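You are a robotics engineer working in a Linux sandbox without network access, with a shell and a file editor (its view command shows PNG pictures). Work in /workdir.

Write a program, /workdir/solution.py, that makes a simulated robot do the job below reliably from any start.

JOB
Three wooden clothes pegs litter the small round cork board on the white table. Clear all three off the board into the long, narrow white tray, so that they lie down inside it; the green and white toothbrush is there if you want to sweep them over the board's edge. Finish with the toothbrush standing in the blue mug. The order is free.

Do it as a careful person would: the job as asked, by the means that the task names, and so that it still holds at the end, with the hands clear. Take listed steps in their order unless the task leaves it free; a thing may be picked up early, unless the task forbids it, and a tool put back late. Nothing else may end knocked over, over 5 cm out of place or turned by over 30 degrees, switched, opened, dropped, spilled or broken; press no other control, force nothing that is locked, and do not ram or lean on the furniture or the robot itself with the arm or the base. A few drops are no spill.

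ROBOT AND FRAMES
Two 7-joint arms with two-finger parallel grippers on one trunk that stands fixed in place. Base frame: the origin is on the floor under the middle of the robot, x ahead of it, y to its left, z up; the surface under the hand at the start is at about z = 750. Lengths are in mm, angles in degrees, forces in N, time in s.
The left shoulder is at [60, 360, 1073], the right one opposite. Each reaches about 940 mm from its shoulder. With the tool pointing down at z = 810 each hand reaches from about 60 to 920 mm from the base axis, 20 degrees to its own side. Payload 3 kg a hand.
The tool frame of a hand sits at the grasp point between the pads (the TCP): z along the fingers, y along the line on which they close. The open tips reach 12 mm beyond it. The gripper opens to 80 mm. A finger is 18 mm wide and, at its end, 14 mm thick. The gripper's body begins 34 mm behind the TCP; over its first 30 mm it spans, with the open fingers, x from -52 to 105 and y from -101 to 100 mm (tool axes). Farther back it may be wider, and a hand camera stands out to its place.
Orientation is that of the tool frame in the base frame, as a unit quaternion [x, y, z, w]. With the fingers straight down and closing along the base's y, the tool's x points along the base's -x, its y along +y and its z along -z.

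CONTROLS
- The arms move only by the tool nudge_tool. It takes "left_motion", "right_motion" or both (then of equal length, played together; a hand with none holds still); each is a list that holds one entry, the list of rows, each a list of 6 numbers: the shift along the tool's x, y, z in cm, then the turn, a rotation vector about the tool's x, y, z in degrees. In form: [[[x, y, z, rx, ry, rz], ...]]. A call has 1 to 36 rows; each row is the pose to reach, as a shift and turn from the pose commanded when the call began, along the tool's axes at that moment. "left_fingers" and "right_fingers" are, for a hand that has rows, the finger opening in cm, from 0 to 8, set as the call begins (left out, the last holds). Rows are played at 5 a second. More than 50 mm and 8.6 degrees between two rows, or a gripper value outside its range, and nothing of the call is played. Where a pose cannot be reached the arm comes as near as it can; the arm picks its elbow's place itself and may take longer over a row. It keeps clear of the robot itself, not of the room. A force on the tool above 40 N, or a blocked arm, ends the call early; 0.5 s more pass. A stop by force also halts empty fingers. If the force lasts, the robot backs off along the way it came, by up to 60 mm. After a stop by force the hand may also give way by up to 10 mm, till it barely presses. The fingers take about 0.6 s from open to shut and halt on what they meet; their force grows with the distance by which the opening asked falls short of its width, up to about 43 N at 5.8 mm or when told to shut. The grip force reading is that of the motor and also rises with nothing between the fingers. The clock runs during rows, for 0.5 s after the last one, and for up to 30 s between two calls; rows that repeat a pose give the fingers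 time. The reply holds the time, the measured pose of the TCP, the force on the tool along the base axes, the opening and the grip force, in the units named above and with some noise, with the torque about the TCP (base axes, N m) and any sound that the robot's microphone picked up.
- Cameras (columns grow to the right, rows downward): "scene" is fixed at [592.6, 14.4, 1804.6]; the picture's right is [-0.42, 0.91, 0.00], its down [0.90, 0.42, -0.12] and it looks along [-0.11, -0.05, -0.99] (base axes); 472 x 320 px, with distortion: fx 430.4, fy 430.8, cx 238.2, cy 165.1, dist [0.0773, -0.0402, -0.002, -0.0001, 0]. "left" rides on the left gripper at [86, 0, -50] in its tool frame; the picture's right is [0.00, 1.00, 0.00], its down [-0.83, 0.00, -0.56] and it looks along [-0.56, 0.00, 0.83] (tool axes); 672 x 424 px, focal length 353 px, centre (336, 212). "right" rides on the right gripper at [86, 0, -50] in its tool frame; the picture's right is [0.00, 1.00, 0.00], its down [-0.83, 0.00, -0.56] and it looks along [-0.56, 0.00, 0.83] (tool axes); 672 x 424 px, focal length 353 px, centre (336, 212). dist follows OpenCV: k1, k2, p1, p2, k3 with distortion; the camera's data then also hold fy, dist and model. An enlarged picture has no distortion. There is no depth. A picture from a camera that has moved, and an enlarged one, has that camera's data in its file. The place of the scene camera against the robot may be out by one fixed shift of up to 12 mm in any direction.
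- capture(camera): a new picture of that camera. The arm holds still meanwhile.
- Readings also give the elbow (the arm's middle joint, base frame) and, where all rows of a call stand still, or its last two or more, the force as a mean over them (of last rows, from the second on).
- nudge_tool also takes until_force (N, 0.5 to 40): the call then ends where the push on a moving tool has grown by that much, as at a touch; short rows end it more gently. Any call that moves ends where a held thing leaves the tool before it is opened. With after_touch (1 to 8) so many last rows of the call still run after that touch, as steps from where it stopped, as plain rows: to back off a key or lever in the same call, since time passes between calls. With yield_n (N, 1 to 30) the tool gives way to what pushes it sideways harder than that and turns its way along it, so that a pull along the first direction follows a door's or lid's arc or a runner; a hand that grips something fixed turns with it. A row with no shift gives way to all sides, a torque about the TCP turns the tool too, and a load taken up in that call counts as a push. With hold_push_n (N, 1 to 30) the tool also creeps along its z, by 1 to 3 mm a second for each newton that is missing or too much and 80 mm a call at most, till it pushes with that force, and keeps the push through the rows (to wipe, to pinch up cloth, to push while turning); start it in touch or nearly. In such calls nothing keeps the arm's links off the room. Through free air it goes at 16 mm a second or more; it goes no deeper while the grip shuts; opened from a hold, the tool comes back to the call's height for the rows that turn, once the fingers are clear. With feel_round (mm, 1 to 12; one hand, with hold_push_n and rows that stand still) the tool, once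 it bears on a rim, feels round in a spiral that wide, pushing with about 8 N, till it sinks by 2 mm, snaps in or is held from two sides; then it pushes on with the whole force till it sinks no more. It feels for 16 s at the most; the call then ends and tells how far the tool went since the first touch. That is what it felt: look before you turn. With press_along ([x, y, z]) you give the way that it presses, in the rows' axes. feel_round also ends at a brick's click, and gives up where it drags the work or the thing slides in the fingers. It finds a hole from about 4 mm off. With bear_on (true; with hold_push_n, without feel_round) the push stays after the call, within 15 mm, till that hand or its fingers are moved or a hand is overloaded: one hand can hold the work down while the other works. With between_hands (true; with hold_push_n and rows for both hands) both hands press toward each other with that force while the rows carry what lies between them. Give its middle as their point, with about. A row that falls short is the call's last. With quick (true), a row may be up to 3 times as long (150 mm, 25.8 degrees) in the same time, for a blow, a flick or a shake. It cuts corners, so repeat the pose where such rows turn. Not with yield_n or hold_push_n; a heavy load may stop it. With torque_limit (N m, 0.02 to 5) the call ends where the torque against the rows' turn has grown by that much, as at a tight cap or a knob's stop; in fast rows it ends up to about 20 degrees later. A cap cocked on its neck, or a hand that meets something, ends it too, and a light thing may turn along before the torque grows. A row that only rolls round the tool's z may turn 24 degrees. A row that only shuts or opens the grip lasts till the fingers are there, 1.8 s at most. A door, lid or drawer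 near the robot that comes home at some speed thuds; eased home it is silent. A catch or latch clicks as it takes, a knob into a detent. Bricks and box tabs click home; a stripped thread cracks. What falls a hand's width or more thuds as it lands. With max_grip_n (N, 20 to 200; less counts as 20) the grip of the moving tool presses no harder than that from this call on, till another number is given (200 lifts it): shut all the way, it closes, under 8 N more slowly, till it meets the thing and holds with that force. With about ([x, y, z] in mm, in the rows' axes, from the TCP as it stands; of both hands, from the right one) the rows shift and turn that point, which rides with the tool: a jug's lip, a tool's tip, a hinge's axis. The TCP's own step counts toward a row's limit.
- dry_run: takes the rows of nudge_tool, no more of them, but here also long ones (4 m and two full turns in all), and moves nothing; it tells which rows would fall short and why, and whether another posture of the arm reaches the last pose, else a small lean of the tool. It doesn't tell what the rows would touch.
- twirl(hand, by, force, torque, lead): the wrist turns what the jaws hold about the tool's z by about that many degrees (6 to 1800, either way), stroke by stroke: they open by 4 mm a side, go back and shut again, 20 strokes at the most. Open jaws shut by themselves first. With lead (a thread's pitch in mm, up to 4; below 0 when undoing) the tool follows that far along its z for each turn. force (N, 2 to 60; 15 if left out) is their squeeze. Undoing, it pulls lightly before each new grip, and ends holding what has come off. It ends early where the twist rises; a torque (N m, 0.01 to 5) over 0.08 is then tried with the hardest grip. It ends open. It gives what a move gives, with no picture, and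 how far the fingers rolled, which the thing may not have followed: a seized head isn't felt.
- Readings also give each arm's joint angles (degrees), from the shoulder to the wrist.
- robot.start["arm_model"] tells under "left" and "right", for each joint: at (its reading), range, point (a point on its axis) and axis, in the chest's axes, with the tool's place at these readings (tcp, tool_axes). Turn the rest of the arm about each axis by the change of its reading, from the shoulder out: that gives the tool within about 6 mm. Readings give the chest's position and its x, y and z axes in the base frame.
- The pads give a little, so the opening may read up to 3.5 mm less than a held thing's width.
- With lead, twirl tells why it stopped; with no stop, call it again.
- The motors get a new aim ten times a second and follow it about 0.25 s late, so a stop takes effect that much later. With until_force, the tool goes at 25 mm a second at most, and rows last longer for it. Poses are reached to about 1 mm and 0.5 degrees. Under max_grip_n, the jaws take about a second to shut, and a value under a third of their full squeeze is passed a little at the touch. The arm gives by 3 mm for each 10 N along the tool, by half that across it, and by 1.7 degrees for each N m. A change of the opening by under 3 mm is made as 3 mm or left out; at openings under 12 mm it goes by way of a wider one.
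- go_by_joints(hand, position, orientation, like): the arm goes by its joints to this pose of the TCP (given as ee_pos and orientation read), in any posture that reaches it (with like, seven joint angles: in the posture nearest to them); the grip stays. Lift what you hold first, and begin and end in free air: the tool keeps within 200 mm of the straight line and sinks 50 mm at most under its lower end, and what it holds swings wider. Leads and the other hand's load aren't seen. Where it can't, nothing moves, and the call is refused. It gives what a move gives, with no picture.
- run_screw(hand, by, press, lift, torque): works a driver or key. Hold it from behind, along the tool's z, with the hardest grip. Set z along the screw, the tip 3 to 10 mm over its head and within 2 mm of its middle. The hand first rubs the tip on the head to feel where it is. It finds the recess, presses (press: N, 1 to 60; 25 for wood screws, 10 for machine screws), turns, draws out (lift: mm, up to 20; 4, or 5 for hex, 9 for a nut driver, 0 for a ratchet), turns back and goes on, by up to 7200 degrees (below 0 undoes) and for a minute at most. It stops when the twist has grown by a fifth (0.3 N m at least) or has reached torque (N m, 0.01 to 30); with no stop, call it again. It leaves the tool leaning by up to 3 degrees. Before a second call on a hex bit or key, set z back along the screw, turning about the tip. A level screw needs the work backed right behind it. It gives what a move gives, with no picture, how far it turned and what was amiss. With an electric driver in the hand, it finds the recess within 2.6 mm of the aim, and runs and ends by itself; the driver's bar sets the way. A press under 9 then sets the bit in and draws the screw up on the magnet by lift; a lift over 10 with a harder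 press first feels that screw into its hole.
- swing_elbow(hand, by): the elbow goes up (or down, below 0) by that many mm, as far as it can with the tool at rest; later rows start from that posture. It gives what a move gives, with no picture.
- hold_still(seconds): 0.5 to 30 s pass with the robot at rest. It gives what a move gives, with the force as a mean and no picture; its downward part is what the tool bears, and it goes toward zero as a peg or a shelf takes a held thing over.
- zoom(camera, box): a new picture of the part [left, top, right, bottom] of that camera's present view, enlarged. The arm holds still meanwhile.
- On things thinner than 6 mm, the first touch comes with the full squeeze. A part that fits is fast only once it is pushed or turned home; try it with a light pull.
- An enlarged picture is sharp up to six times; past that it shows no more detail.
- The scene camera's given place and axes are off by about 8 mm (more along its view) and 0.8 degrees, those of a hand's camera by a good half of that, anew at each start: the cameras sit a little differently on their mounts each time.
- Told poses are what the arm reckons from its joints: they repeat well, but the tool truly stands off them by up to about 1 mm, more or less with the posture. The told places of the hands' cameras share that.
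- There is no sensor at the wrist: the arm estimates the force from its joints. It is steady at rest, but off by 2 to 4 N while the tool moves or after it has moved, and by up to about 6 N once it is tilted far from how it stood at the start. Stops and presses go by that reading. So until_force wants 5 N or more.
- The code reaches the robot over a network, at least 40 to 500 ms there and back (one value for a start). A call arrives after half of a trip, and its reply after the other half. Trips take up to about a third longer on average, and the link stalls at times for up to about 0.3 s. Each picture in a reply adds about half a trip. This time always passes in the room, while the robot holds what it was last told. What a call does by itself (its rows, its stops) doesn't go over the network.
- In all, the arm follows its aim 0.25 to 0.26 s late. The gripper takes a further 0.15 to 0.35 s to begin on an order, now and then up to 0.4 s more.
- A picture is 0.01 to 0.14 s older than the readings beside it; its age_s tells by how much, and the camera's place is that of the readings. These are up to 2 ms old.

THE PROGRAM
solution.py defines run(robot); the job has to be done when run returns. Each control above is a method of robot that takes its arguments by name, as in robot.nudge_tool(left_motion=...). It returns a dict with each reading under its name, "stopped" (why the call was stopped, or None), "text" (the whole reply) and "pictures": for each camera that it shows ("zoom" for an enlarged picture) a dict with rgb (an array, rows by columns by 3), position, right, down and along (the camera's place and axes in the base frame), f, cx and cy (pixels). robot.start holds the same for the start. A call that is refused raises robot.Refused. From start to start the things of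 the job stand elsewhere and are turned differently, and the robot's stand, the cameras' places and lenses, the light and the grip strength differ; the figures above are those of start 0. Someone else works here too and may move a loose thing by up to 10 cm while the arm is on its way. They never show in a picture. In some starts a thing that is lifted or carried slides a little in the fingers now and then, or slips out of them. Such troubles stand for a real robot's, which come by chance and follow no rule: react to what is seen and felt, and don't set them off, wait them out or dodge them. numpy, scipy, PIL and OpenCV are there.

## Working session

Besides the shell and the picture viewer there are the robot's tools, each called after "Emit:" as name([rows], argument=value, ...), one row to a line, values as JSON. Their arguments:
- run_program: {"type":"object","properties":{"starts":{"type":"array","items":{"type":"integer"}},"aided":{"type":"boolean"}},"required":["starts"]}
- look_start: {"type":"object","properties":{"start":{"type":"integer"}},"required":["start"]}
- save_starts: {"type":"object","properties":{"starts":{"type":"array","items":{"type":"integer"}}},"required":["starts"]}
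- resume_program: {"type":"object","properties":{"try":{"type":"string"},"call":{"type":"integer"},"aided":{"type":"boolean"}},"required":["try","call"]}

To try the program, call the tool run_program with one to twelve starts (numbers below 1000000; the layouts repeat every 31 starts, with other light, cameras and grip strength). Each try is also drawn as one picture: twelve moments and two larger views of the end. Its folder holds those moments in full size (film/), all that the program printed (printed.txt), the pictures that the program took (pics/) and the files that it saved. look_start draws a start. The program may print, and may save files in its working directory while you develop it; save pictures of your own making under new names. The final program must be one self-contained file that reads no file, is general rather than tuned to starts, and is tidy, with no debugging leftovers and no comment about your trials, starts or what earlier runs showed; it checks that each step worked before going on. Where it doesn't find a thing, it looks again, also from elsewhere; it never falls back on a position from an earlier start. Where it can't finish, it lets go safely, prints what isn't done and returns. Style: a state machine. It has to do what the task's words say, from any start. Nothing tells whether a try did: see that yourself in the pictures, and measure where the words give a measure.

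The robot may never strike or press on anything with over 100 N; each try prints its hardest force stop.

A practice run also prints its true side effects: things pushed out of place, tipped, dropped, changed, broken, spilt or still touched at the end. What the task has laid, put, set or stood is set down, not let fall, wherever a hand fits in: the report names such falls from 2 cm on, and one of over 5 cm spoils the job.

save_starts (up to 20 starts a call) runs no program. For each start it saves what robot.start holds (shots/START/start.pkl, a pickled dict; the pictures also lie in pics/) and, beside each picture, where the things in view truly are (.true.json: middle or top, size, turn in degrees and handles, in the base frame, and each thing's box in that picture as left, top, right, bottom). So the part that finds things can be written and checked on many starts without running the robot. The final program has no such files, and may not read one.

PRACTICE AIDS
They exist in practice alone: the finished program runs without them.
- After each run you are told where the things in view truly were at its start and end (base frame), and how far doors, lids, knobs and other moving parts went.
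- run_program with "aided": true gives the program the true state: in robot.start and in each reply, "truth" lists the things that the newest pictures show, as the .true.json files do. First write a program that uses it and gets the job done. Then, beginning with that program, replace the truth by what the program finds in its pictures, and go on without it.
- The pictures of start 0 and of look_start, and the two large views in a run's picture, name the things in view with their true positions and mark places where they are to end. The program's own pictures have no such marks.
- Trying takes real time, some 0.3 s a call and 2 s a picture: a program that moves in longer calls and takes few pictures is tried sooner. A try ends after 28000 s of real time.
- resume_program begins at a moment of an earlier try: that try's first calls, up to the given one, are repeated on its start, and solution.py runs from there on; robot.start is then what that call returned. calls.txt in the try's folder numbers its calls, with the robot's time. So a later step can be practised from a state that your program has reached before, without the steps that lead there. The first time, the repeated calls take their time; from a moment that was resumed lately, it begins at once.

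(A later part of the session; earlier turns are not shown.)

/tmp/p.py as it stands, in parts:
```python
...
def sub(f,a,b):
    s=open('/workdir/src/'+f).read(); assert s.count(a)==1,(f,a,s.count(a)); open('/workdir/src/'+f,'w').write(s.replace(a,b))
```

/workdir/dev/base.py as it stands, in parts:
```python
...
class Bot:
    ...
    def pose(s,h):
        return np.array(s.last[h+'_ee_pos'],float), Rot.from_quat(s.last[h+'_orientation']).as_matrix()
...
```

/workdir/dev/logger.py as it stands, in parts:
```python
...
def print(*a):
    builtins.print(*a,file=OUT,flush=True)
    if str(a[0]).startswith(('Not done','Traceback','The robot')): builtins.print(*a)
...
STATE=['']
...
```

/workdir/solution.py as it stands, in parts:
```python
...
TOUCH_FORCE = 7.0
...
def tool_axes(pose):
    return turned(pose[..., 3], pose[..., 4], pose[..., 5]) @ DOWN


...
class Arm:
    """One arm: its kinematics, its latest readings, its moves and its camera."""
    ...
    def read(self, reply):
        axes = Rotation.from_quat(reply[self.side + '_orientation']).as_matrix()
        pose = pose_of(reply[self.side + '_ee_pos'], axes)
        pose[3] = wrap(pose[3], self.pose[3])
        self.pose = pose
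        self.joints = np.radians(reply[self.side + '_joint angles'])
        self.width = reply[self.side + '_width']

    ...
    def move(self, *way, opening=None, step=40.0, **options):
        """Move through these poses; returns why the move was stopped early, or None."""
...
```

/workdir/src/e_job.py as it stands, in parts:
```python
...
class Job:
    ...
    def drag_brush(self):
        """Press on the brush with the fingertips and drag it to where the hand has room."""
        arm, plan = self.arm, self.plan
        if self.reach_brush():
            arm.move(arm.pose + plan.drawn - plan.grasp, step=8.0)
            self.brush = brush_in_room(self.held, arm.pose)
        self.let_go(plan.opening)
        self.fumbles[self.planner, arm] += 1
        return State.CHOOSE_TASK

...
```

```bash
cd /workdir; cat src/d_plan.py
```

```text
# ---------------------------------------------------------------- choosing grasps and places

# How a peg is held: the tool's place and axes in the peg's frame, the opening before the grasp,
# the width gripped, and how far the fingers slide along the peg from beyond its end.
Hold = namedtuple('Hold', 'kind at axes opening width slide cost')
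PegPlan = namedtuple('PegPlan', 'peg hold hover entry grasp lifted over down fall')
BrushPlan = namedtuple('BrushPlan', 'opening hover grasp drawn lifted')
StandPlan = namedtuple('StandPlan', 'above down back')
RELEASE_GAP, BRUSH_RELEASE = 6.0, 26.0


def lowest_point(axes, opening):
    return (finger_points(opening) @ axes[2]).min()


def pinch_point(pitch):
    """The middle of the part of the pads that meets a thin, lying thing."""
    return np.array([-np.clip(pitch / 5, -6, 6), 0.0, 9.0])


def awkwardness(arm, pose):
    roll = abs(pose[3] - arm.easy_yaw(pose))
    return (roll / 90) ** 2 + max(roll - 140, 0) / 2


def peg_holds():
    """All ways to hold a peg: by its two ends, across it, or across one end coming from beyond it."""
    ways = [(90, 0, WIDE_OPEN, PEG_SIZE[0], 0, 0.0)]
    ways += [(0, at, 20.0, PEG_SIZE[1], 0, 8 + abs(at) / 30) for at in (0, -12, 12, -24, 24, -33, 33)]
    ways += [(0, at, 20.0, PEG_SIZE[1], np.sign(at) * 17, 14.0) for at in (-33, 33)]
    for (yaw, at, opening, width, slide, cost), flip, pitch in product(ways, (0, 180), (0, 15, -15, 28)):
        axes = turned(yaw + flip, pitch) @ DOWN
        position = [at, 0, 0] - axes @ pinch_point(pitch)
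        position[2] = 2 - PEG_SIZE[2] / 2 - lowest_point(axes, opening)
        yield Hold((yaw, at, slide, pitch), position, axes, opening, width, slide, cost + abs(pitch) / 6)


def peg_grasp(arm, relief, peg, hold):
    """The poses at which the fingers come down and shut, or None if they would find no room."""
    grasp = arm.unwound(pose_of(peg.points(hold.at), peg.axes @ hold.axes))
    entry = grasp + np.r_[hold.slide * peg.axes[:, 0], 0, 0, 0]
    fingers = finger_points(hold.opening)
    lift = 1 + max(relief.lift(placed(fingers, entry)),
                   relief.lift(placed(np.r_[fingers, finger_points(hold.width)], grasp), pegs=not hold.slide))
    if lift > 3 or max(abs(grasp[4]), abs(grasp[5])) > 50:
        return None
    return entry + UP * max(lift, 0), grasp + UP * max(lift, 0)


def peg_places(room, relief, hold, piled):
    """Where a peg so held can be laid flat in the tray, the best first: (tool pose, height over the floor, cost).

    With piled it may lie on the other pegs."""
    tray = room.tray
    x, y, skew, flip = grid(np.arange(-66, 67, 4), np.arange(-24, 25), (0, -2, 2, -4, 4, -8, 8, -15, 15), (0, 180)).T
    spots = np.c_[tray.points(np.c_[x, y, np.full(len(x), TRAY_FLOOR + PEG_SIZE[2] / 2)]), tray.yaw + skew + flip]
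    cost = 0.4 * (24 - y) + 0.2 * np.abs(skew) + 0.03 * np.abs(x)

    def at_spots(points):
        return points @ np.swapaxes(turned(spots[:, 3]), 1, 2) + spots[:, None, :3]

    underside = grid(np.linspace(-36, 36, 11), [-6.2, 0, 6.2], [-PEG_SIZE[2] / 2])
    laid = at_spots(underside)
    free = (relief.lift(laid, pegs=not piled) < 0.5) & (tray.depth(laid).min(1) > 0)
    spots, cost = spots[free], cost[free]
    if not free.any():
        return np.zeros((0, 6)), cost, cost
    fingers = np.r_[finger_points(hold.width), finger_points(hold.width + RELEASE_GAP)] @ hold.axes.T + hold.at
    fall = np.maximum(relief.lift(at_spots(np.r_[fingers - [0, 0, 0.5], underside])), 0)
    poses = np.c_[at_spots(hold.at[None])[:, 0], np.tile(pose_of(hold.at, hold.axes)[3:], (len(spots), 1))]
    poses[:, 2] += fall
    poses[:, 3] += spots[:, 3]
    order = [i for i in np.argsort(cost + fall) if fall[i] < 19]
    return poses[order], fall[order], (cost + fall)[order]


def plan_peg(room, arm, pegs, fumbles, piled):
    """How this arm best takes one of these pegs and lays it in the tray, or None.

    fumbles counts how often each kind of hold has just failed."""
    options = []
    for rank, peg in enumerate(pegs):
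        relief, tray_relief = (Relief(room.without(peg), thing.centre) for thing in (peg, room.tray))
        for hold in peg_holds():
            poses = peg_grasp(arm, relief, peg, hold)
            if poses and room.clearance(arm, poses[1], Leg(poses[1], hold.opening, True)) > ROOM_TO_WORK:
                cost = hold.cost + 3 * fumbles[hold.kind] ** 2 + 0.1 * rank + awkwardness(arm, poses[1])
                options.append((cost, peg, hold, *poses, tray_relief))
    best, best_cost = None, np.inf
    for cost, peg, hold, entry, grasp, relief in sorted(options, key=lambda o: o[0])[:24]:
        if cost >= best_cost - (best.fall if best and best.fall < 10 else 0) - 1e-6:
            break
        downs, falls, costs = (a[:600] for a in peg_places(room, relief, hold, piled))
        if not len(downs):
            continue
        released = hold.width + RELEASE_GAP
        downs[:, 3] = wrap(downs[:, 3], arm.easy_yaw(downs))
        gaps = room.clearance(arm, downs, Leg(None, released, True))
        usable = np.array([i for i in np.argsort(costs + np.maximum(10 - gaps, 0)) if gaps[i] > ROOM_TO_WORK], int)
        turns = np.abs(downs[usable, 3] - grasp[3])
        for group in (usable[turns < 90], usable[turns >= 90]):
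            if not len(group) or cost + falls[group[0]] >= best_cost:
                continue
            down, fall = downs[group[0]], falls[group[0]]
            height = relief.all.max() + 6 + PEG_SIZE[2] / 2 + hold.at[2]
            over, lifted = down + UP * (height - down[2]), grasp + UP * max(height - grasp[2], 10)
            plan = PegPlan(peg, hold, entry + UP * 55, entry, grasp, lifted, over, down, fall)
            legs = [Leg(plan.hover, hold.opening), Leg(entry, hold.opening, True), Leg(grasp, hold.opening, True),
                    Leg(lifted, hold.width, True), Leg(over, hold.width), Leg(down, released, True)]
            if room.without(peg).feasible(arm, legs):
                best, best_cost = plan, cost + fall
                break
    return best


def held_brush(brush, pose):
    """The brush in the frame of a tool at this pose."""
    axes = tool_axes(pose)
    along = brush.axes[:, 0] @ axes
    return Bar((brush.centre - pose[:3]) @ axes, bearing(along), np.degrees(np.arcsin(along[2])))


def slides_freely(solids, brush, moved):
    """Whether the lying brush gets to that other place without a part of it coming close to something."""
    gaps = distance_to(solids, np.linspace(brush_balls(brush), brush_balls(moved), 8))
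    return (gaps > np.minimum(gaps[0], 6) - 0.5).all()


def way_from_under(room, solids, brush):
    """The level shift that draws the brush from under the board's overhang, as far as there is room."""
    spheres = brush_balls(brush)
    low = spheres[spheres[:, 2] < TRAY_RIM - 5, :3]
    if room.board is not None and len(low):
        for spare, length, yaw in product((11, 4), range(0, 100, 8), range(0, 360, 20)):
            shift = length * heading(yaw)
            if (np.linalg.norm((low + shift - room.board)[:, :2], axis=1).min() > BOARD_RADIUS + spare
                    and slides_freely(solids, brush, Bar(brush.centre + shift, brush.yaw, brush.rise))):
                return shift
    return np.zeros(3)


def brush_grasps(room, arm, brush, ways):
    """Grasps of the lying brush that leave the hand room, the best first: (BrushPlan, brush in hand).

    ways lists (place along the brush, pitch, twist against the brush, shift aside, cost). Shutting
    fingers swing and slide the brush in line with themselves."""
    relief, solids, options = Relief(room, brush.centre), room.solids(brush=False)[1:], []
    for (along, pitch, twist, aside, cost), (spare, tightness) in product(ways, ((12, 0), (4, 1.5))):
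        skew = np.radians(wrap(2 * twist) / 2)
        opening = 2 * (abs(aside) + 9 * abs(np.tan(skew)) + 7 / np.cos(skew) + spare)
        axes = turned(brush.yaw + twist, pitch) @ DOWN
        spot = brush.points([along, 0, 0])
        position = spot + axes @ ([0, aside, 0] - pinch_point(pitch))
        position[2] = max(spot[2] - 9, TABLE + 1) - lowest_point(axes, opening)
        grasp = arm.unwound(pose_of(position, axes))
        lift = relief.lift(placed(np.r_[finger_points(opening), finger_points(10)], grasp))
        grasp[2] += max(lift + 1, 0)
        if opening > WIDE_OPEN or grasp[2] + lowest_point(axes, opening) > max(spot[2] - 2, TABLE + 2):
            continue
        lined_up = Bar([0, 0, 0], brush.yaw + np.degrees(skew), brush.rise)
        lined_up.centre = spot + aside * axes[:, 1] - along * lined_up.axes[:, 0]
        if lined_up.centre[0] > min(brush.centre[0] - 1, room.table_front + 30) and slides_freely(solids, brush, lined_up):
            gap = room.clearance(arm, grasp, Leg(grasp, opening, True))
            if gap > ROOM_TO_WORK:
                options.append((cost + tightness + awkwardness(arm, grasp) + max(0, 7 - gap), opening, grasp, lined_up))
    for _, opening, grasp, lined_up in sorted(options, key=lambda o: o[0]):
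        drawn = grasp + np.r_[way_from_under(room, solids, lined_up), 0, 0, 0]
        yield BrushPlan(opening, grasp + UP * 60, grasp, drawn, drawn + UP * 25), held_brush(lined_up, grasp)


def pick_legs(plan):
    return [Leg(plan.hover, plan.opening), Leg(plan.grasp, plan.opening, True),
            Leg(plan.drawn, 10.0, True), Leg(plan.lifted, 10.0, True)]


def stand_plans(room, arm, held):
    """Ways to stand the held brush in the mug, handle down and leaning towards the rim, the best first."""
    foot, options = held.points([-BRUSH_HALF_LENGTH, 0, 0]), []
    for yaw, lean in product(np.arange(0, 360, 15.0), (20, 14, 26)):
        down = np.array([*room.mug.centre[:2], MUG_FLOOR, yaw, lean - held.rise - 90, 0])
        reach = MUG_RADIUS - 12 - (MUG_RIM - MUG_FLOOR) * np.tan(np.radians(lean))
        down[:3] += reach * heading(yaw) - tool_axes(down) @ foot
        down = arm.unwound(down)
        gap = room.clearance(arm, down, Leg(down, BRUSH_RELEASE, True))
        if gap > ROOM_TO_WORK:
            above = down + UP * (MUG_RIM - MUG_FLOOR + 20)
            back = down + np.r_[-70 * tool_axes(down)[:, 2], 0, 0, 0]
            facing = abs(wrap(yaw - bearing(down - np.r_[arm.shoulder, 0, 0, 0])))
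            cost = abs(facing - 55) / 40 + awkwardness(arm, down) + abs(lean - 20) / 6 + max(0, 8 - gap)
            options.append((cost, StandPlan(above, down, back)))
    return [plan for _, plan in sorted(options, key=lambda o: o[0])]


def stand_legs(plan, held):
    return [Leg(plan.above, 10.0, False, brush_balls(held)),
            Leg(plan.down, BRUSH_RELEASE, True), Leg(plan.back, BRUSH_RELEASE, True)]


def plan_stand(room, arm, held, before=()):
    """The best way for this arm to stand the held brush in the mug after these legs, or None."""
    plans = stand_plans(room, arm, held)[:30]
    return next((plan for plan in plans if room.feasible(arm, [*before, *stand_legs(plan, held)])), None)


def plan_brush(room, arm, brush):
    """A grasp by the neck after which this arm can stand the brush in the mug, or None."""
    ways = [(along, pitch, 0, 0, abs(along - 25) / 8 + abs(pitch - 28) / 4) for along in (25, 38) for pitch in (28, 18)]
    for plan, held in brush_grasps(room, arm, brush, ways):
        if room.feasible(arm, pick_legs(plan)) and plan_stand(room, arm, held, pick_legs(plan)):
            return plan, held
    return None


def open_spots(room, away_from):
    """Free places on the table for the brush to lie, its handle towards the robot, the best first."""
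    solids, spots = room.solids()[1:], []
    for inside, y, yaw in product(range(15, 140, 30), range(-240, 241, 40), (0, -30, 30, -60, 60)):
        x = room.table_front + inside + BRUSH_HALF_LENGTH * heading(yaw)[0]
        spot = Bar([x, y, BRUSH_AXIS], yaw)
        around = spot.points(np.r_[grid([-95, -50, 0, 50, 95], [0], [0]), grid([30, 100], [-70, 70], [70]), [[170, 0, 190]]])
        gap = distance_to(solids, np.c_[around, np.zeros(len(around))]).min()
        if gap > 30 and (np.linalg.norm(spot.centre - away_from.centre) > 35 or abs(wrap(yaw - away_from.yaw)) > 35):
            spots.append((max(0, 80 - gap) / 8 + abs(yaw) / 25 + np.hypot(x - 450, y) / 60, spot))
    return [spot for _, spot in sorted(spots, key=lambda s: s[0])[:8]]


def plan_lay(room, arm, held, spots, before=()):
    """The pose that lays the held brush down level at one of these spots after these legs, or None."""
    along = held.axes[:, 0]
    pitch = np.degrees(np.arctan(along[2] / along[0]))
    for spot in spots:
        down = np.array([0, 0, 0, spot.yaw + (180 if along[0] > 0 else 0), pitch, 0.0])
        down[:3] = spot.centre - placed(held.centre[None], down)[0]
        down[2] = max(down[2], TABLE + 1 - lowest_point(tool_axes(down), 40.0))
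        down = arm.unwound(down)
        if room.feasible(arm, [*before, Leg(down + UP * 30, 10.0, False, brush_balls(held)), Leg(down, 40.0, True)]):
            return down
    return None


def plan_shift(room, arm, brush):
    """A grasp anywhere on the brush after which this arm can lay it in the open, or None."""
    spots = open_spots(room, brush)
    stances = [(20, 0, 0), (-12, 0, 0), *product([40], (0, -25, 25), [0]), *product([0], (0, -25, 25, -50, 50), (0, -20, 20))]
    ways = [(along, pitch, twist + flip, aside, abs(along + 10) / 25 + abs(pitch) / 12 + abs(twist) / 6 + abs(aside) / 5)
            for along, (pitch, twist, aside), flip in product((-10, 20, -40, 45, -65, -82, 72), stances, (0, 180))]
    tried = set()
    for plan, held in brush_grasps(room, arm, brush, ways):
        kind = tuple(np.round(plan.grasp[3:5]))
        if kind not in tried and len(tried) < 12:
            tried.add(kind)
            if room.feasible(arm, pick_legs(plan)) and plan_lay(room, arm, held, spots, pick_legs(plan)) is not None:
                return plan, held
    return None


def plan_drag(room, arm, brush):
    """Where shut fingertips can press on a hemmed-in brush and drag it to more room, or None."""
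    solids, relief = room.solids(brush=False)[1:], Relief(room, brush.centre)

    def moved(shift):
        return Bar(brush.centre + shift, brush.yaw, brush.rise)

    def openness(shift):
        return np.minimum(distance_to(solids, brush_balls(moved(shift))), 130).mean() - shift[0] / 3

    shifts = [shift for shift in (*ring(90), *ring(50)) if slides_freely(solids, brush, moved(shift))
              and openness(shift) > openness(0 * shift) + 15 and moved(shift).centre[0] > room.table_front + 50]
    options = []
    for along, twist, pitch in product((-35, -55, -15, -80), range(0, 360, 30), (0, -22, 22, 40)):
        axes = turned(brush.yaw + twist, pitch) @ DOWN
        press = arm.unwound(pose_of(brush.points([along, 0, 4.5]) - axes @ [-np.clip(pitch / 3, -8, 8), 0, 12], axes))
        gap = room.clearance(arm, press, Leg(press, 0.0))
        if gap > ROOM_TO_WORK and relief.lift(placed(finger_points(0.0), press)) < -3:
            options.append((abs(pitch) / 12 + abs(along + 35) / 40 + awkwardness(arm, press) + max(0, 7 - gap), press))
    presses = [press for _, press in sorted(options, key=lambda o: o[0]) if arm.reaches(press)]
    for press, shift in product(presses[:24:2], sorted(shifts, key=openness)[:-5:-1]):
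        drawn = press + np.r_[shift, 0, 0, 0]
        plan = BrushPlan(0.0, press + UP * 60, press, drawn, drawn + UP * 45)
        if room.feasible(arm, pick_legs(plan)):
            return plan, held_brush(brush, press)
    return None
```

```bash
cd /workdir; cat /tmp/p.py; python - <<'E'
exec(open('/tmp/p.py').read())
sub('e_job.py' if False else 'src/e_job.py', "            arm.move(arm.pose + plan.drawn - plan.grasp, step=8.0)\n", "            arm.move(arm.pose + plan.drawn - plan.grasp, step=5.0, hold_push_n=TOUCH_FORCE,\n                     press_along=(-tool_axes(arm.pose)[2]).tolist())\n")
E
grep -n "press_along" -B3 -A3 src/e_job.py
cat >> dev/dragtest.py <<'E'
_mv=Arm.move
def mv(self,*w,**k):
    p=self.pose.copy(); o=_mv(self,*w,**k)
    if STATE[0]=='DRAG_BRUSH': print('     move',np.round(p[:3],1),'->',np.round(self.pose[:3],1),'aim',np.round(w[-1][:3],1),self.robot.last[self.side+'_contact_force'],o and o[:60])
    return o
Arm.move=mv
E
cat src/*.py dev/logger.py dev/dragtest.py > solution.py; python -c "import ast;ast.parse(open('solution.py').read())"
```

```text
import re
def sub(f,a,b):
    s=open('/workdir/src/'+f).read(); assert s.count(a)==1,(f,a,s.count(a)); open('/workdir/src/'+f,'w').write(s.replace(a,b))Traceback (most recent call last):
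  File "<stdin>", line 2, in <module>
  File "<string>", line 3, in sub
FileNotFoundError: [Errno 2] No such file or directory: '/workdir/src/src/e_job.py'
```

Emit:
run_program(starts=[21], aided=true)

```text
start 21: the program ran to its end; ended at 341 s after 171 calls; force stops 0; side effects: none; picture: runs/016_start21/film.png
truly, at the start (base frame, mm): clothes peg middle [668.0, 151.0, 784.0], turned 162.0 degrees; drip tray middle [578.0, 156.0, 761.0], turned 163.0 degrees; clothes peg middle [650.0, 98.0, 784.0], turned 162.0 degrees; clothes peg middle [659.0, 124.0, 784.0], turned 162.0 degrees; old toothbrush middle [409.0, -174.0, 758.0], turned 110.0 degrees; mug middle [689.0, -46.0, 797.0], turned 103.0 degrees; blue cold water paddle middle [850.0, 348.0, 950.0], turned to -0.0 degrees (shut 0.0, open 20.0); red hot water paddle middle [854.0, 451.0, 950.0], turned to -0.0 degrees (shut 0.0, open 20.0); spray bottle middle [537.0, -370.0, 885.0], turned -20.0 degrees; coaster middle [659.0, 118.0, 776.0], turned 161.0 degrees
truly, at the end (base frame, mm): clothes peg middle [668.0, 151.0, 784.0], turned 162.0 degrees; drip tray middle [578.0, 156.0, 761.0], turned 163.0 degrees; clothes peg middle [650.0, 98.0, 784.0], turned 162.0 degrees; clothes peg middle [659.0, 124.0, 784.0], turned 162.0 degrees; old toothbrush middle [410.0, -177.0, 758.0], turned 110.0 degrees; mug middle [689.0, -46.0, 797.0], turned 103.0 degrees; spray bottle trigger middle [502.0, -358.0, 975.0], turned to -0.0 degrees (shut 0.0, open 20.0); spray bottle middle [537.0, -370.0, 885.0], turned -20.0 degrees; measuring jug middle [542.0, -525.0, 822.0], turned -90.0 degrees; blue cold water paddle middle [850.0, 348.0, 950.0], turned to -0.0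 degrees (shut 0.0, open 20.0)
truly, parts that move: blue cold water paddle turns from 0 (shut) to 20 (open) degrees: -0 at the start, -0 to -0 on the way, -0 at the end; red hot water paddle turns from 0 (shut) to 20 (open) degrees: -0 at the start, -0 to -0 on the way, -0 at the end; spray bottle trigger turns from 0 (shut) to 20 (open) degrees: -0 at the start, -0 to -0 on the way, -0 at the end
```

```bash
cd /workdir; grep -A7 "\*\* DRAG" runs/016_start21/trace.txt | head -40 | cut -c1-200
python - <<'E'
exec(open('/tmp/p.py').read())
sub('e_job.py', "            arm.move(arm.pose + plan.drawn - plan.grasp, step=8.0)\n", "            arm.move(arm.pose + plan.drawn - plan.grasp, step=5.0, hold_push_n=TOUCH_FORCE,\n                     press_along=(-tool_axes(arm.pose)[2]).tolist())\n")
E
grep -n "press_along" -B3 -A3 src/e_job.py
cat src/*.py dev/logger.py dev/dragtest.py > solution.py
```

```text
  ** DRAG -35 90 40 to [ 477. -155.  754.] 111
 26    40s CHOOSE_GRASP -> DRAG_BRUSH left [479, 340, 1180, 0, 0, 0] w80.1 cpu 0.1 plan_drag ([420, -207, 773, -159, 40, 0], [-35, 2, 19], 0, [68, 18])
     move [ 479.4  340.  1180.1] -> [ 421.  -207.2  833.1] aim [ 420.3 -206.7  833.3] [-1.0, 1.1, -1.7] None
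     move [ 420.6 -207.   833.3] -> [ 418.6 -207.   798.9] aim [ 419.3 -207.1  798.3] [0.8, 1.4, -0.5] None
     move [ 418.6 -207.   798.9] -> [ 420.  -206.2  779.4] aim [ 419.3 -207.1  779.3] [0.4, 1.1, -0.7] None
     move [ 420.  -206.2  779.4] -> [ 419.5 -207.4  775.9] aim [ 419.3 -207.1  769.3] [-0.2, 1.0, -0.8] stopped in row 8 (left hand): the force on the tool changed 
     move [ 419.5 -207.4  775.9] -> [ 486.8 -188.9  775.8] aim [ 487.1 -189.3  775.9] [0.4, 0.2, 0.4] None
     move [ 486.8 -188.9  775.8] -> [ 486.8 -188.8  776. ] aim [ 486.8 -188.9  776.3] [0.5, 0.5, 0.4] None
--
  ** DRAG -55 60 40 to [ 479. -192.  754.] 111
 52    93s CHOOSE_GRASP -> DRAG_BRUSH right [409, -136, 945, 26, 25, 0] w80.1 cpu 0.1 plan_drag ([429, -225, 773, 171, 40, 0], [-54, 1, 19], 0, [68, -18])
     move [ 409.2 -136.5  945.2] -> [ 428.4 -224.7  832.6] aim [ 429.  -225.   833.3] [-0.7, 0.3, -1.4] None
     move [ 428.5 -224.7  832.7] -> [ 428.1 -225.3  798.7] aim [ 428.3 -225.2  798.3] [-2.1, 0.1, -0.8] None
     move [ 428.1 -225.3  798.7] -> [ 428.3 -225.2  778.8] aim [ 428.3 -225.2  779.3] [-1.9, 0.6, -0.4] None
     move [ 428.3 -225.2  778.8] -> [ 428.8 -225.1  776.2] aim [ 428.3 -225.2  769.3] [-1.0, -0.5, 0.1] stopped in row 8 (right hand): the force on the tool changed
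     move [ 428.8 -225.1  776.2] -> [ 495.4 -243.8  775.2] aim [ 496.4 -243.2  776.2] [-1.8, 0.6, 0.0] None
     move [ 495.4 -243.8  775.2] -> [ 495.9 -243.3  775.9] aim [ 495.4 -243.8  775.7] [-1.6, 0.5, -0.5] None
--
  ** DRAG -15 150 40 to [ 429. -106.  754.] 111
 74   134s CHOOSE_GRASP -> DRAG_BRUSH right [409, -136, 945, 26, 25, 0] w79.8 cpu 0.1 plan_drag ([416, -189, 773, -99, 40, 0], [-16, 1, 19], 0, [18, 68])
     move [ 408.7 -135.8  945. ] -> [ 415.7 -189.6  832.9] aim [ 415.9 -189.3  833.3] [-2.0, 2.1, -1.6] None
     move [ 415.7 -189.7  832.9] -> [ 416.1 -188.9  798.3] aim [ 416.2 -189.2  798.3] [-1.4, 2.1, 0.3] None
     move [ 416.1 -188.9  798.3] -> [ 416.4 -188.9  779.3] aim [ 416.2 -189.2  779.3] [-0.9, 2.4, -0.8] None
     move [ 416.4 -188.9  779.3] -> [ 416.7 -188.8  775.1] aim [ 416.2 -189.2  769.3] [-0.1, 1.5, 0.9] stopped in row 9 (right hand): the force on the tool changed
     move [ 416.7 -188.8  775.1] -> [ 434.5 -121.5  775. ] aim [ 434.8 -121.2  775.1] [-0.1, -1.4, -1.6] None
     move [ 434.5 -121.5  775. ] -> [ 434.6 -121.7  775.1] aim [ 434.5 -121.5  775.5] [0.2, -1.0, -1.6] None
--
  ** DRAG -35 90 -22 to [ 375. -234.  754.] 111
 97   182s CHOOSE_GRASP -> DRAG_BRUSH left [480, 340, 1180, 0, 0, 0] w79.8 cpu 0.3 plan_drag ([420, -207, 773, -159, -22, 0], [-35, 2, 18], 0, [-35, -61])
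     move [ 479.9  340.2 1180.1] -> [ 421.4 -206.8  831.5] aim [ 420.1 -207.3  832.9] [0.2, 0.6, 0.3] None
     move [ 421.1 -206.8  831.5] -> [ 419.  -207.4  797.9] aim [ 419.  -207.7  797.9] [0.5, -0.2, -0.5] None
     move [ 419.  -207.4  797.9] -> [ 419.  -207.2  779.2] aim [ 419.  -207.7  778.9] [0.2, -0.6, 0.1] None
     move [ 419.  -207.2  779.2] -> [ 419.8 -208.3  775.3] aim [ 419.  -207.7  768.9] [0.4, 0.2, 1.1] stopped in row 10 (left hand): the force on the tool changed
     move [ 419.8 -208.3  775.3] -> [ 384.6 -268.8  775.3] aim [ 384.8 -268.9  775.3] [0.3, 0.2, 0.0] None
     move [ 384.6 -268.8  775.3] -> [ 384.8 -268.7  775.6] aim [ 384.6 -268.8  775.8] [0.1, 0.2, 0.2] None
--
  ** DRAG -15 90 0 to [ 478. -157.  754.] 111
121   228s CHOOSE_GRASP -> DRAG_BRUSH left [481, 339, 1180, 0, 0, 0] w80.1 cpu 0.2 plan_drag ([416, -189, 771, -159, 0, 0], [-15, 0, 16], 0, [68, 18])
     move [ 480.7  339.3 1179.6] -> [ 416.2 -187.4  829.1] aim [ 416.  -188.7  831. ] [0.5, 0.8, 0.8] None
     move [ 417.2 -187.9  828.9] -> [ 414.7 -188.8  796. ] aim [ 415.2 -189.   796. ] [0.1, 0.5, 2.0] None
331-        arm, plan = self.arm, self.plan
332-        if self.reach_brush():
333-            arm.move(arm.pose + plan.drawn - plan.grasp, step=5.0, hold_push_n=TOUCH_FORCE,
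334:                     press_along=(-tool_axes(arm.pose)[2]).tolist())
335-            self.brush = brush_in_room(self.held, arm.pose)
336-        self.let_go(plan.opening)
337-        self.fumbles[self.planner, arm] += 1
```

Emit:
run_program(starts=[21], aided=true)

```text
start 21: the program ran to its end; ended at 351 s after 161 calls; force stops 5, the hardest at 40 N; side effects: none; picture: runs/017_start21/film.png
truly, at the start (base frame, mm): clothes peg middle [668.0, 151.0, 784.0], turned 162.0 degrees; drip tray middle [578.0, 156.0, 761.0], turned 163.0 degrees; clothes peg middle [650.0, 98.0, 784.0], turned 162.0 degrees; clothes peg middle [659.0, 124.0, 784.0], turned 162.0 degrees; old toothbrush middle [409.0, -174.0, 758.0], turned 110.0 degrees; mug middle [689.0, -46.0, 797.0], turned 103.0 degrees; blue cold water paddle middle [850.0, 348.0, 950.0], turned to -0.0 degrees (shut 0.0, open 20.0); red hot water paddle middle [854.0, 451.0, 950.0], turned to -0.0 degrees (shut 0.0, open 20.0); spray bottle middle [537.0, -370.0, 885.0], turned -20.0 degrees; coaster middle [659.0, 118.0, 776.0], turned 161.0 degrees
truly, at the end (base frame, mm): clothes peg middle [668.0, 151.0, 784.0], turned 162.0 degrees; drip tray middle [578.0, 156.0, 761.0], turned 163.0 degrees; clothes peg middle [650.0, 98.0, 784.0], turned 162.0 degrees; clothes peg middle [659.0, 124.0, 784.0], turned 162.0 degrees; old toothbrush middle [423.0, -203.0, 758.0], turned 107.0 degrees; mug middle [689.0, -46.0, 797.0], turned 103.0 degrees; spray bottle trigger middle [502.0, -358.0, 975.0], turned to -0.0 degrees (shut 0.0, open 20.0); spray bottle middle [537.0, -370.0, 885.0], turned -20.0 degrees; measuring jug middle [542.0, -525.0, 822.0], turned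 -90.0 degrees; blue cold water paddle middle [850.0, 348.0, 950.0], turned to -0.0 degrees (shut 0.0, open 20.0)
truly, parts that move: blue cold water paddle turns from 0 (shut) to 20 (open) degrees: -0 at the start, -0 to -0 on the way, -0 at the end; red hot water paddle turns from 0 (shut) to 20 (open) degrees: -0 at the start, -0 to -0 on the way, -0 at the end; spray bottle trigger turns from 0 (shut) to 20 (open) degrees: -0 at the start, -0 to -0 on the way, -0 at the end
```

```bash
cd /workdir; cut -c1-210 runs/017_start21/trace.txt | grep -v "^     move.*None$" | tail -50; grep "^     move" runs/017_start21/trace.txt | awk 'NR%6==5' | cut -c1-160
```

```text
 20    31s LOOK_AT_BRUSH -> CHOOSE_GRASP right [407, -136, 944, 26, 25, 0] w80.1 cpu 0.5 brush [410, -174, 754, 111, 0] done False <true [[0, 1, 4], [0, 1, 0]]>
  ** DRAG -35 90 40 to [ 477. -156.  754.] 111
 26    43s CHOOSE_GRASP -> DRAG_BRUSH left [480, 340, 1181, 0, 0, 0] w80.1 cpu 0.1 plan_drag ([421, -207, 773, -159, 40, 0], [-35, 2, 19], 0, [68, 18])
     move [ 419.4 -207.6  778.7] -> [ 419.8 -207.7  775.8] aim [ 419.6 -207.7  769.3] [0.1, 1.2, 0.5] stopped in row 7 (left hand): the force on the tool changed 
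  !! call 35 DRAG_BRUSH stopped in row 11 (left hand): the force on the tool passed its limit at 40 N (the readings are from after the stop); the commanded pose is now the me [458.2, -198.2, 765.1] [0.2, 1.5, 1
     move [ 419.8 -207.7  775.8] -> [ 458.2 -198.2  765.1] aim [ 487.4 -189.6  775.8] [0.2, 1.5, 1.5] stopped in row 11 (left hand): the force on the tool passed 
 27    47s DRAG_BRUSH -> CHOOSE_TASK left [458, -198, 810, -159, 40, 0] w0.0 cpu 0.1 
 38    71s LOOK_AT_BRUSH -> CHOOSE_GRASP right [500, -103, 936, 25, 25, 0] w80.1 cpu 0.6 brush [411, -175, 754, 111, 0] done False <true [[0, 1, 4], [1, 1, 0]]>
  ** DRAG -55 60 40 to [ 478. -193.  754.] 111
 46    89s CHOOSE_GRASP -> DRAG_BRUSH right [500, -103, 936, 25, 25, 0] w80.1 cpu 0.1 plan_drag ([428, -226, 773, 171, 40, 0], [-54, 1, 19], 0, [68, -18])
     move [ 428.2 -226.7  779.4] -> [ 428.8 -225.6  775.9] aim [ 428.  -226.2  769.3] [-1.0, 0.5, -0.2] stopped in row 9 (right hand): the force on the tool changed
  !! call 53 DRAG_BRUSH stopped in row 4 (right hand): the force on the tool passed its limit at 40 N (the readings are from after the stop); the commanded pose is now the me [439.2, -228.2, 774.8] [0.4, -0.1, 
     move [ 428.8 -225.6  775.9] -> [ 439.2 -228.2  774.8] aim [ 496.4 -243.7  775.9] [0.4, -0.1, 0.3] stopped in row 4 (right hand): the force on the tool passed 
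 46    89s DRAG_BRUSH -> CHOOSE_TASK right [439, -228, 821, 171, 40, 0] w0.0 cpu 0.1 
 56   111s LOOK_AT_BRUSH -> CHOOSE_GRASP right [420, -140, 946, 25, 25, 0] w80.1 cpu 0.5 brush [408, -178, 754, 114, 0] done False <true [[0, 0, 4], [0, 1, 0]]>
  ** DRAG -15 150 40 to [ 408. -108.  754.] 114
 62   122s CHOOSE_GRASP -> DRAG_BRUSH right [420, -140, 946, 25, 25, 0] w80.1 cpu 0.1 plan_drag ([414, -193, 773, -96, 40, 0], [-16, 1, 19], 0, [0, 70])
     move [ 413.3 -193.   779.9] -> [ 414.3 -192.9  775.2] aim [ 413.6 -193.2  769.3] [-1.1, 0.5, 0.0] stopped in row 9 (right hand): the force on the tool changed
  !! call 69 DRAG_BRUSH stopped in row 7 (right hand): the force on the tool passed its limit at 40 N (the readings are from after the stop); the commanded pose is now the me [415.5, -171.7, 775.2] [0.5, 0.8, -
     move [ 414.3 -192.9  775.2] -> [ 415.5 -171.7  775.2] aim [ 414.3 -122.9  775.2] [0.5, 0.8, -0.8] stopped in row 7 (right hand): the force on the tool passed 
 62   122s DRAG_BRUSH -> CHOOSE_TASK right [415, -172, 821, -95, 40, 0] w0.0 cpu 0.2 
 72   146s LOOK_AT_BRUSH -> CHOOSE_GRASP right [459, -91, 946, 28, 25, 0] w79.8 cpu 0.7 brush [405, -161, 754, 113, 0] done False <true [[0, 1, 3], [0, 1, 0]]>
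  ** DRAG -80 30 22 to [ 473. -180.  754.] 113
 78   158s CHOOSE_GRASP -> DRAG_BRUSH left [480, 339, 1179, 0, 0, 0] w80.1 cpu 0.2 plan_drag ([438, -237, 773, -217, 22, 0], [-82, -1, 18], 0, [68, -18])
     move [ 438.1 -236.8  778.2] -> [ 438.4 -237.   774. ] aim [ 437.5 -236.9  768.9] [-0.2, -1.2, 1.8] stopped in row 10 (left hand): the force on the tool changed
  !! call 87 DRAG_BRUSH stopped in row 11 (left hand): the force on the tool passed its limit at 40 N (the readings are from after the stop); the commanded pose is now the me [477.2, -247.9, 764.6] [0.2, 0.3, 0
     move [ 438.4 -237.   774. ] -> [ 477.2 -247.9  764.6] aim [ 506.  -255.1  774. ] [0.2, 0.3, 0.0] stopped in row 11 (left hand): the force on the tool passed 
 79   162s DRAG_BRUSH -> CHOOSE_TASK left [477, -248, 811, -215, 22, 0] w0.0 cpu 0.1 
 90   187s LOOK_AT_BRUSH -> CHOOSE_GRASP right [442, -135, 936, 24, 25, 0] w79.8 cpu 0.5 brush [420, -162, 754, 106, 0] done False <true [[0, 1, 3], [0, 0, 0]]>
  ** DRAG -35 90 -22 to [ 370. -211.  754.] 106
 98   205s CHOOSE_GRASP -> DRAG_BRUSH right [442, -135, 936, 24, 25, 0] w79.8 cpu 0.1 plan_drag ([427, -196, 773, 196, -22, 0], [-35, 2, 18], 0, [-49, -49])
     move [ 427.  -196.5  779.3] -> [ 427.3 -195.9  775.7] aim [ 426.5 -196.4  768.9] [0.3, 0.1, 0.8] stopped in row 8 (right hand): the force on the tool changed
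 98   205s DRAG_BRUSH -> CHOOSE_TASK right [376, -245, 807, 196, -22, 0] w0.0 cpu 0.1 
109   231s LOOK_AT_BRUSH -> CHOOSE_TASK right [323, -173, 941, 0, 5, 0] w79.8 cpu 0.7 brush [418, -164, 754, 106, 0] done False <true [[-1, 1, 4], [-1, 1, 0]]>
116   246s LOOK_AT_BRUSH -> CHOOSE_GRASP right [468, -100, 944, 27, 25, 0] w79.8 cpu 0.4 brush [418, -165, 754, 106, 0] done False <true [[0, 0, 4], [0, 1, 0]]>
  ** DRAG -15 90 0 to [ 486. -147.  754.] 106
122   256s CHOOSE_GRASP -> DRAG_BRUSH left [481, 341, 1180, 0, 0, 0] w80.1 cpu 0.2 plan_drag ([422, -179, 771, -164, 0, 0], [-15, 0, 16], 0, [68, 18])
     move [ 420.8 -178.4  776.3] -> [ 422.  -179.4  772.7] aim [ 421.3 -179.5  767. ] [1.2, 0.5, 0.6] stopped in row 8 (left hand): the force on the tool changed 
  !! call 131 DRAG_BRUSH stopped in row 13 (left hand): the force on the tool passed its limit at 40 N (the readings are from after the stop); the commanded pose is now the me [469.7, -167.7, 762.1] [0.5, 1.8, 
     move [ 422.  -179.4  772.7] -> [ 469.7 -167.7  762.1] aim [ 489.6 -161.3  772.7] [0.5, 1.8, 1.5] stopped in row 13 (left hand): the force on the tool passed 
123   260s DRAG_BRUSH -> CHOOSE_TASK left [469, -168, 807, -165, 0, 0] w0.0 cpu 0.1 
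134   283s LOOK_AT_BRUSH -> CHOOSE_GRASP right [516, -91, 936, 25, 25, 0] w79.8 cpu 0.6 brush [427, -166, 754, 106, 0] done False <true [[1, 0, 4], [0, 1, 0]]>
142   300s CHOOSE_GRASP -> CHOOSE_GRASP left [480, 340, 1180, 0, 0, 0] w80.1 cpu 0.1 plan_drag ([422, -179, 771, -164, 0, 0], [-12, 8, 16], 0, [68, 18])
  ** DRAG -35 0 40 to [ 409. -233.  754.] 106
143   304s CHOOSE_GRASP -> DRAG_BRUSH right [481, -341, 1180, 0, 0, 0] w79.8 cpu 0.1 plan_drag ([436, -198, 773, 106, 40, 0], [-33, 0, 19], 0, [-18, -68])
     move [ 436.  -197.3  779.7] -> [ 436.2 -197.3  776. ] aim [ 435.7 -197.8  769.3] [-1.3, 0.0, 2.2] stopped in row 9 (right hand): the force on the tool changed
143   304s DRAG_BRUSH -> CHOOSE_TASK right [417, -266, 818, 107, 40, 0] w0.0 cpu 0.1 
153   330s LOOK_AT_BRUSH -> CHOOSE_GRASP right [405, -198, 948, 18, 5, 0] w80.1 cpu 0.8 brush [424, -202, 754, 107, 0] done False <true [[0, 1, 3], [-1, 1, 0]]>
160   346s CHOOSE_GRASP -> CHOOSE_TASK right [405, -198, 948, 18, 5, 0] w80.1 cpu 0.0 plan_drag ([436, -198, 773, 106, 40, 0], [1, -13, 19], 0, [-18, -68])
160   346s FINISH -> None right [479, -340, 1178, 0, 0, 0] w80.1 cpu 0.0 
     move [ 419.8 -207.7  775.8] -> [ 458.2 -198.2  765.1] aim [ 487.4 -189.6  775.8] [0.2, 1.5, 1.5] stopped in row 11 (left hand): the force on the tool passe
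     move [ 427.6 -226.1  797.8] -> [ 428.2 -226.7  779.4] aim [ 428.  -226.2  779.3] [-1.6, 1.1, 0.3] None
     move [ 420.3 -139.5  946.1] -> [ 413.  -193.2  833.2] aim [ 413.6 -193.2  833.3] [1.4, 0.8, -1.4] None
     move [ 414.9 -171.9  774.8] -> [ 414.9 -171.9  774.9] aim [ 414.9 -171.9  774.8] [-0.7, 1.1, -2.2] None
     move [ 438.4 -237.   774. ] -> [ 477.2 -247.9  764.6] aim [ 506.  -255.1  774. ] [0.2, 0.3, 0.0] stopped in row 11 (left hand): the force on the tool passe
     move [ 426.8 -196.7  798. ] -> [ 427.  -196.5  779.3] aim [ 426.5 -196.4  778.9] [1.1, 0.2, 0.1] None
     move [ 480.6  341.  1180.3] -> [ 423.6 -178.7  831.7] aim [ 422.2 -179.2  831. ] [-0.5, -0.3, -0.1] None
     move [ 469.  -168.1  762.1] -> [ 469.1 -168.1  762.1] aim [ 469.  -168.1  762.1] [0.0, 1.0, 0.0] None
     move [ 436.2 -197.3  776. ] -> [ 417.7 -265.5  772.6] aim [ 418.1 -264.9  776. ] [-0.7, 1.0, -0.6] None
```

```bash
cd /workdir/dev; cat hard5.py; cat hard.py | head -60; grep -n "def ring" -A5 ../src/*.py; grep -n "def brush_balls" -A8 ../src/*.py; grep -n "def brush_in_room" -A8 ../src/*.py
```

```text
from hard import *
H=pickle.load(open('hard.pkl','rb'))
def f(i):
    h=H[i]; arms,room,_=prep(h[0]); b=Bar(*h[2:]); out=f'{i} '; B=[b]; t=time.time()
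    for k in range(3):
        for a in sorted(arms,key=lambda a:np.linalg.norm(a.shoulder[:2]-b.centre[:2])):
            r=plan_drag(room,a,b)
            if r: break
        else: out+='NO DRAG'; break
        p=r[0]; out+=f'[{a.side[0]} at {b.own(p.grasp[:3])[0]:.0f} tw {wrap(p.grasp[3]-b.yaw):.0f} p{p.grasp[4]:.0f} d{np.round(b.own(b.centre+(p.drawn-p.grasp)[:3])[:2])} {time.time()-t:.0f}s] '; b=brush_in_room(r[1],p.drawn); b=Bar(b.centre,b.yaw); B.append(b)
        if has_plan(room,arms,b): out+='OK'; break
    return out
print('\n'.join(pmap(f,[0, 1, 2, 3, 4, 5, 6, 7, 8, 9, 10, 12, 13, 15, 16, 17, 18, 20, 23, 24, 25, 26, 27, 28, 29, 30, 31, 32, 33, 34])))
"""collect brush places with no plan"""
from drops import *
def has_plan(room,arms,brush):
    return any(pl(room,a,brush) for pl in (plan_shift,plan_brush) for a in sorted(arms,key=lambda a:np.linalg.norm(a.shoulder[:2]-brush.centre[:2])))
def prep(n):
    arms,room=setup(n); b0=room.brush; room.brush=None
    room.pegs=[Bar(room.tray.points([22,y,758]),room.tray.yaw) for y in(19,3,-13)]
    return arms,room,b0
def col(n):
    arms,room,b0=prep(n); rng=np.random.default_rng(n); out=[]
    for k in range(24):
        while True:
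            if k<16:
                b=Bar(b0.centre+heading(rng.uniform(0,360))*rng.uniform(50,100),b0.yaw+rng.uniform(-15,15)); P=b.points(grid(np.linspace(-95,95,9),[0],[0]))
                if distance_to(room.solids()[1:],np.c_[P,np.full(9,17)]).min()>0 and P[:,0].min()>room.table_front-30: break
            else:
                t=rng.uniform(0.4,1.1); c=(b0.centre*(1-t)+room.mug.centre*t)[:2]+rng.normal(0,60,2); b=rest(room,c,rng.uniform(0,360),rng)
                if b is not None and distance_to(room.solids(brush=False)[1:],brush_balls(b)).min()<40: break
        if not has_plan(room,arms,b): out.append((n,'mover' if k<16 else 'drop',b.centre,b.yaw,b.rise))
    return out
def draw(room,brushes,c,col=(0,160,0)):
    x,y=np.mgrid[-190:190,-190:190]; P=np.stack([c[0]-x,c[1]-y,np.full(x.shape,755.),np.zeros(x.shape)],-1); im=np.full((*x.shape,3),255,np.uint8); im[P[...,0]<room.table_front]=120
    for s in room.solids(brush=False)[1:]:
        P[...,2]=max(s.bottom+1,755); im[distance_to([s],P)<0]=(200,200,200) if s.low else (60,60,200) if s.top<850 else (200,60,60)
    for b in brushes:
        p=[(int(190-(q[1]-c[1])),int(190-(q[0]-c[0]))) for q in b.points([[-95,0,0],[95,0,0],[0,0,0]])]; cv2.line(im,p[0],p[1],col,5); cv2.line(im,p[0],p[2],col,11); col=(230,180,0)
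    return im
if __name__=='__main__':
    H=[h for o in pmap(col,range(31)) for h in o]; pickle.dump(H,open('hard.pkl','wb')); print(Counter(h[1] for h in H),31*16,31*8)
    montage([draw(prep(h[0])[1],[Bar(*h[2:])],h[2]) for h in H],'m.png',8,[f'{i} {h[0]} {h[1]} r{h[4]:.0f}' for i,h in enumerate(H)],0.5)
../src/c_vision.py:21:def ring(radius, z=0.0, count=24):
../src/c_vision.py-22-    return radius * heading(np.arange(count) * 360 / count) + [0, 0, z]
../src/c_vision.py-23-
../src/c_vision.py-24-
../src/c_vision.py-25-def merged(maps):
../src/c_vision.py-26-    """The mean of these maps where they are known, and zero where none is."""
../src/c_vision.py:341:def brush_balls(brush):
../src/c_vision.py-342-    return np.c_[brush.points(grid(np.linspace(-88, 88, 15), [0], [0])), np.full(15, 7.0)]
../src/c_vision.py-343-
../src/c_vision.py-344-
../src/c_vision.py-345-def brush_at(band_middle, yaw, rise=0.0):
../src/c_vision.py-346-    return Bar(Bar(band_middle, yaw, rise).points([-BAND_MIDDLE, 0, 0]), yaw, rise)
../src/c_vision.py-347-
../src/c_vision.py-348-
../src/c_vision.py-349-def past_sprayer(views, room):
../src/c_vision.py:444:def brush_in_room(held, pose):
../src/c_vision.py-445-    along = tool_axes(pose) @ held.axes[:, 0]
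../src/c_vision.py-446-    return Bar(placed(held.centre[None], pose)[0], bearing(along), np.degrees(np.arcsin(along[2])))
../src/c_vision.py-447-
../src/c_vision.py-448-
../src/c_vision.py-449-def refit_held(view, pose, held):
../src/c_vision.py-450-    """The brush in the tool's frame as the hand's own view shows it, slid or swung; or None."""
../src/c_vision.py-451-    silhouette, gripped = BandSilhouette([view]), held.own(np.array([0.0, 0.0, 6.0]))[0]
../src/c_vision.py-452-
```

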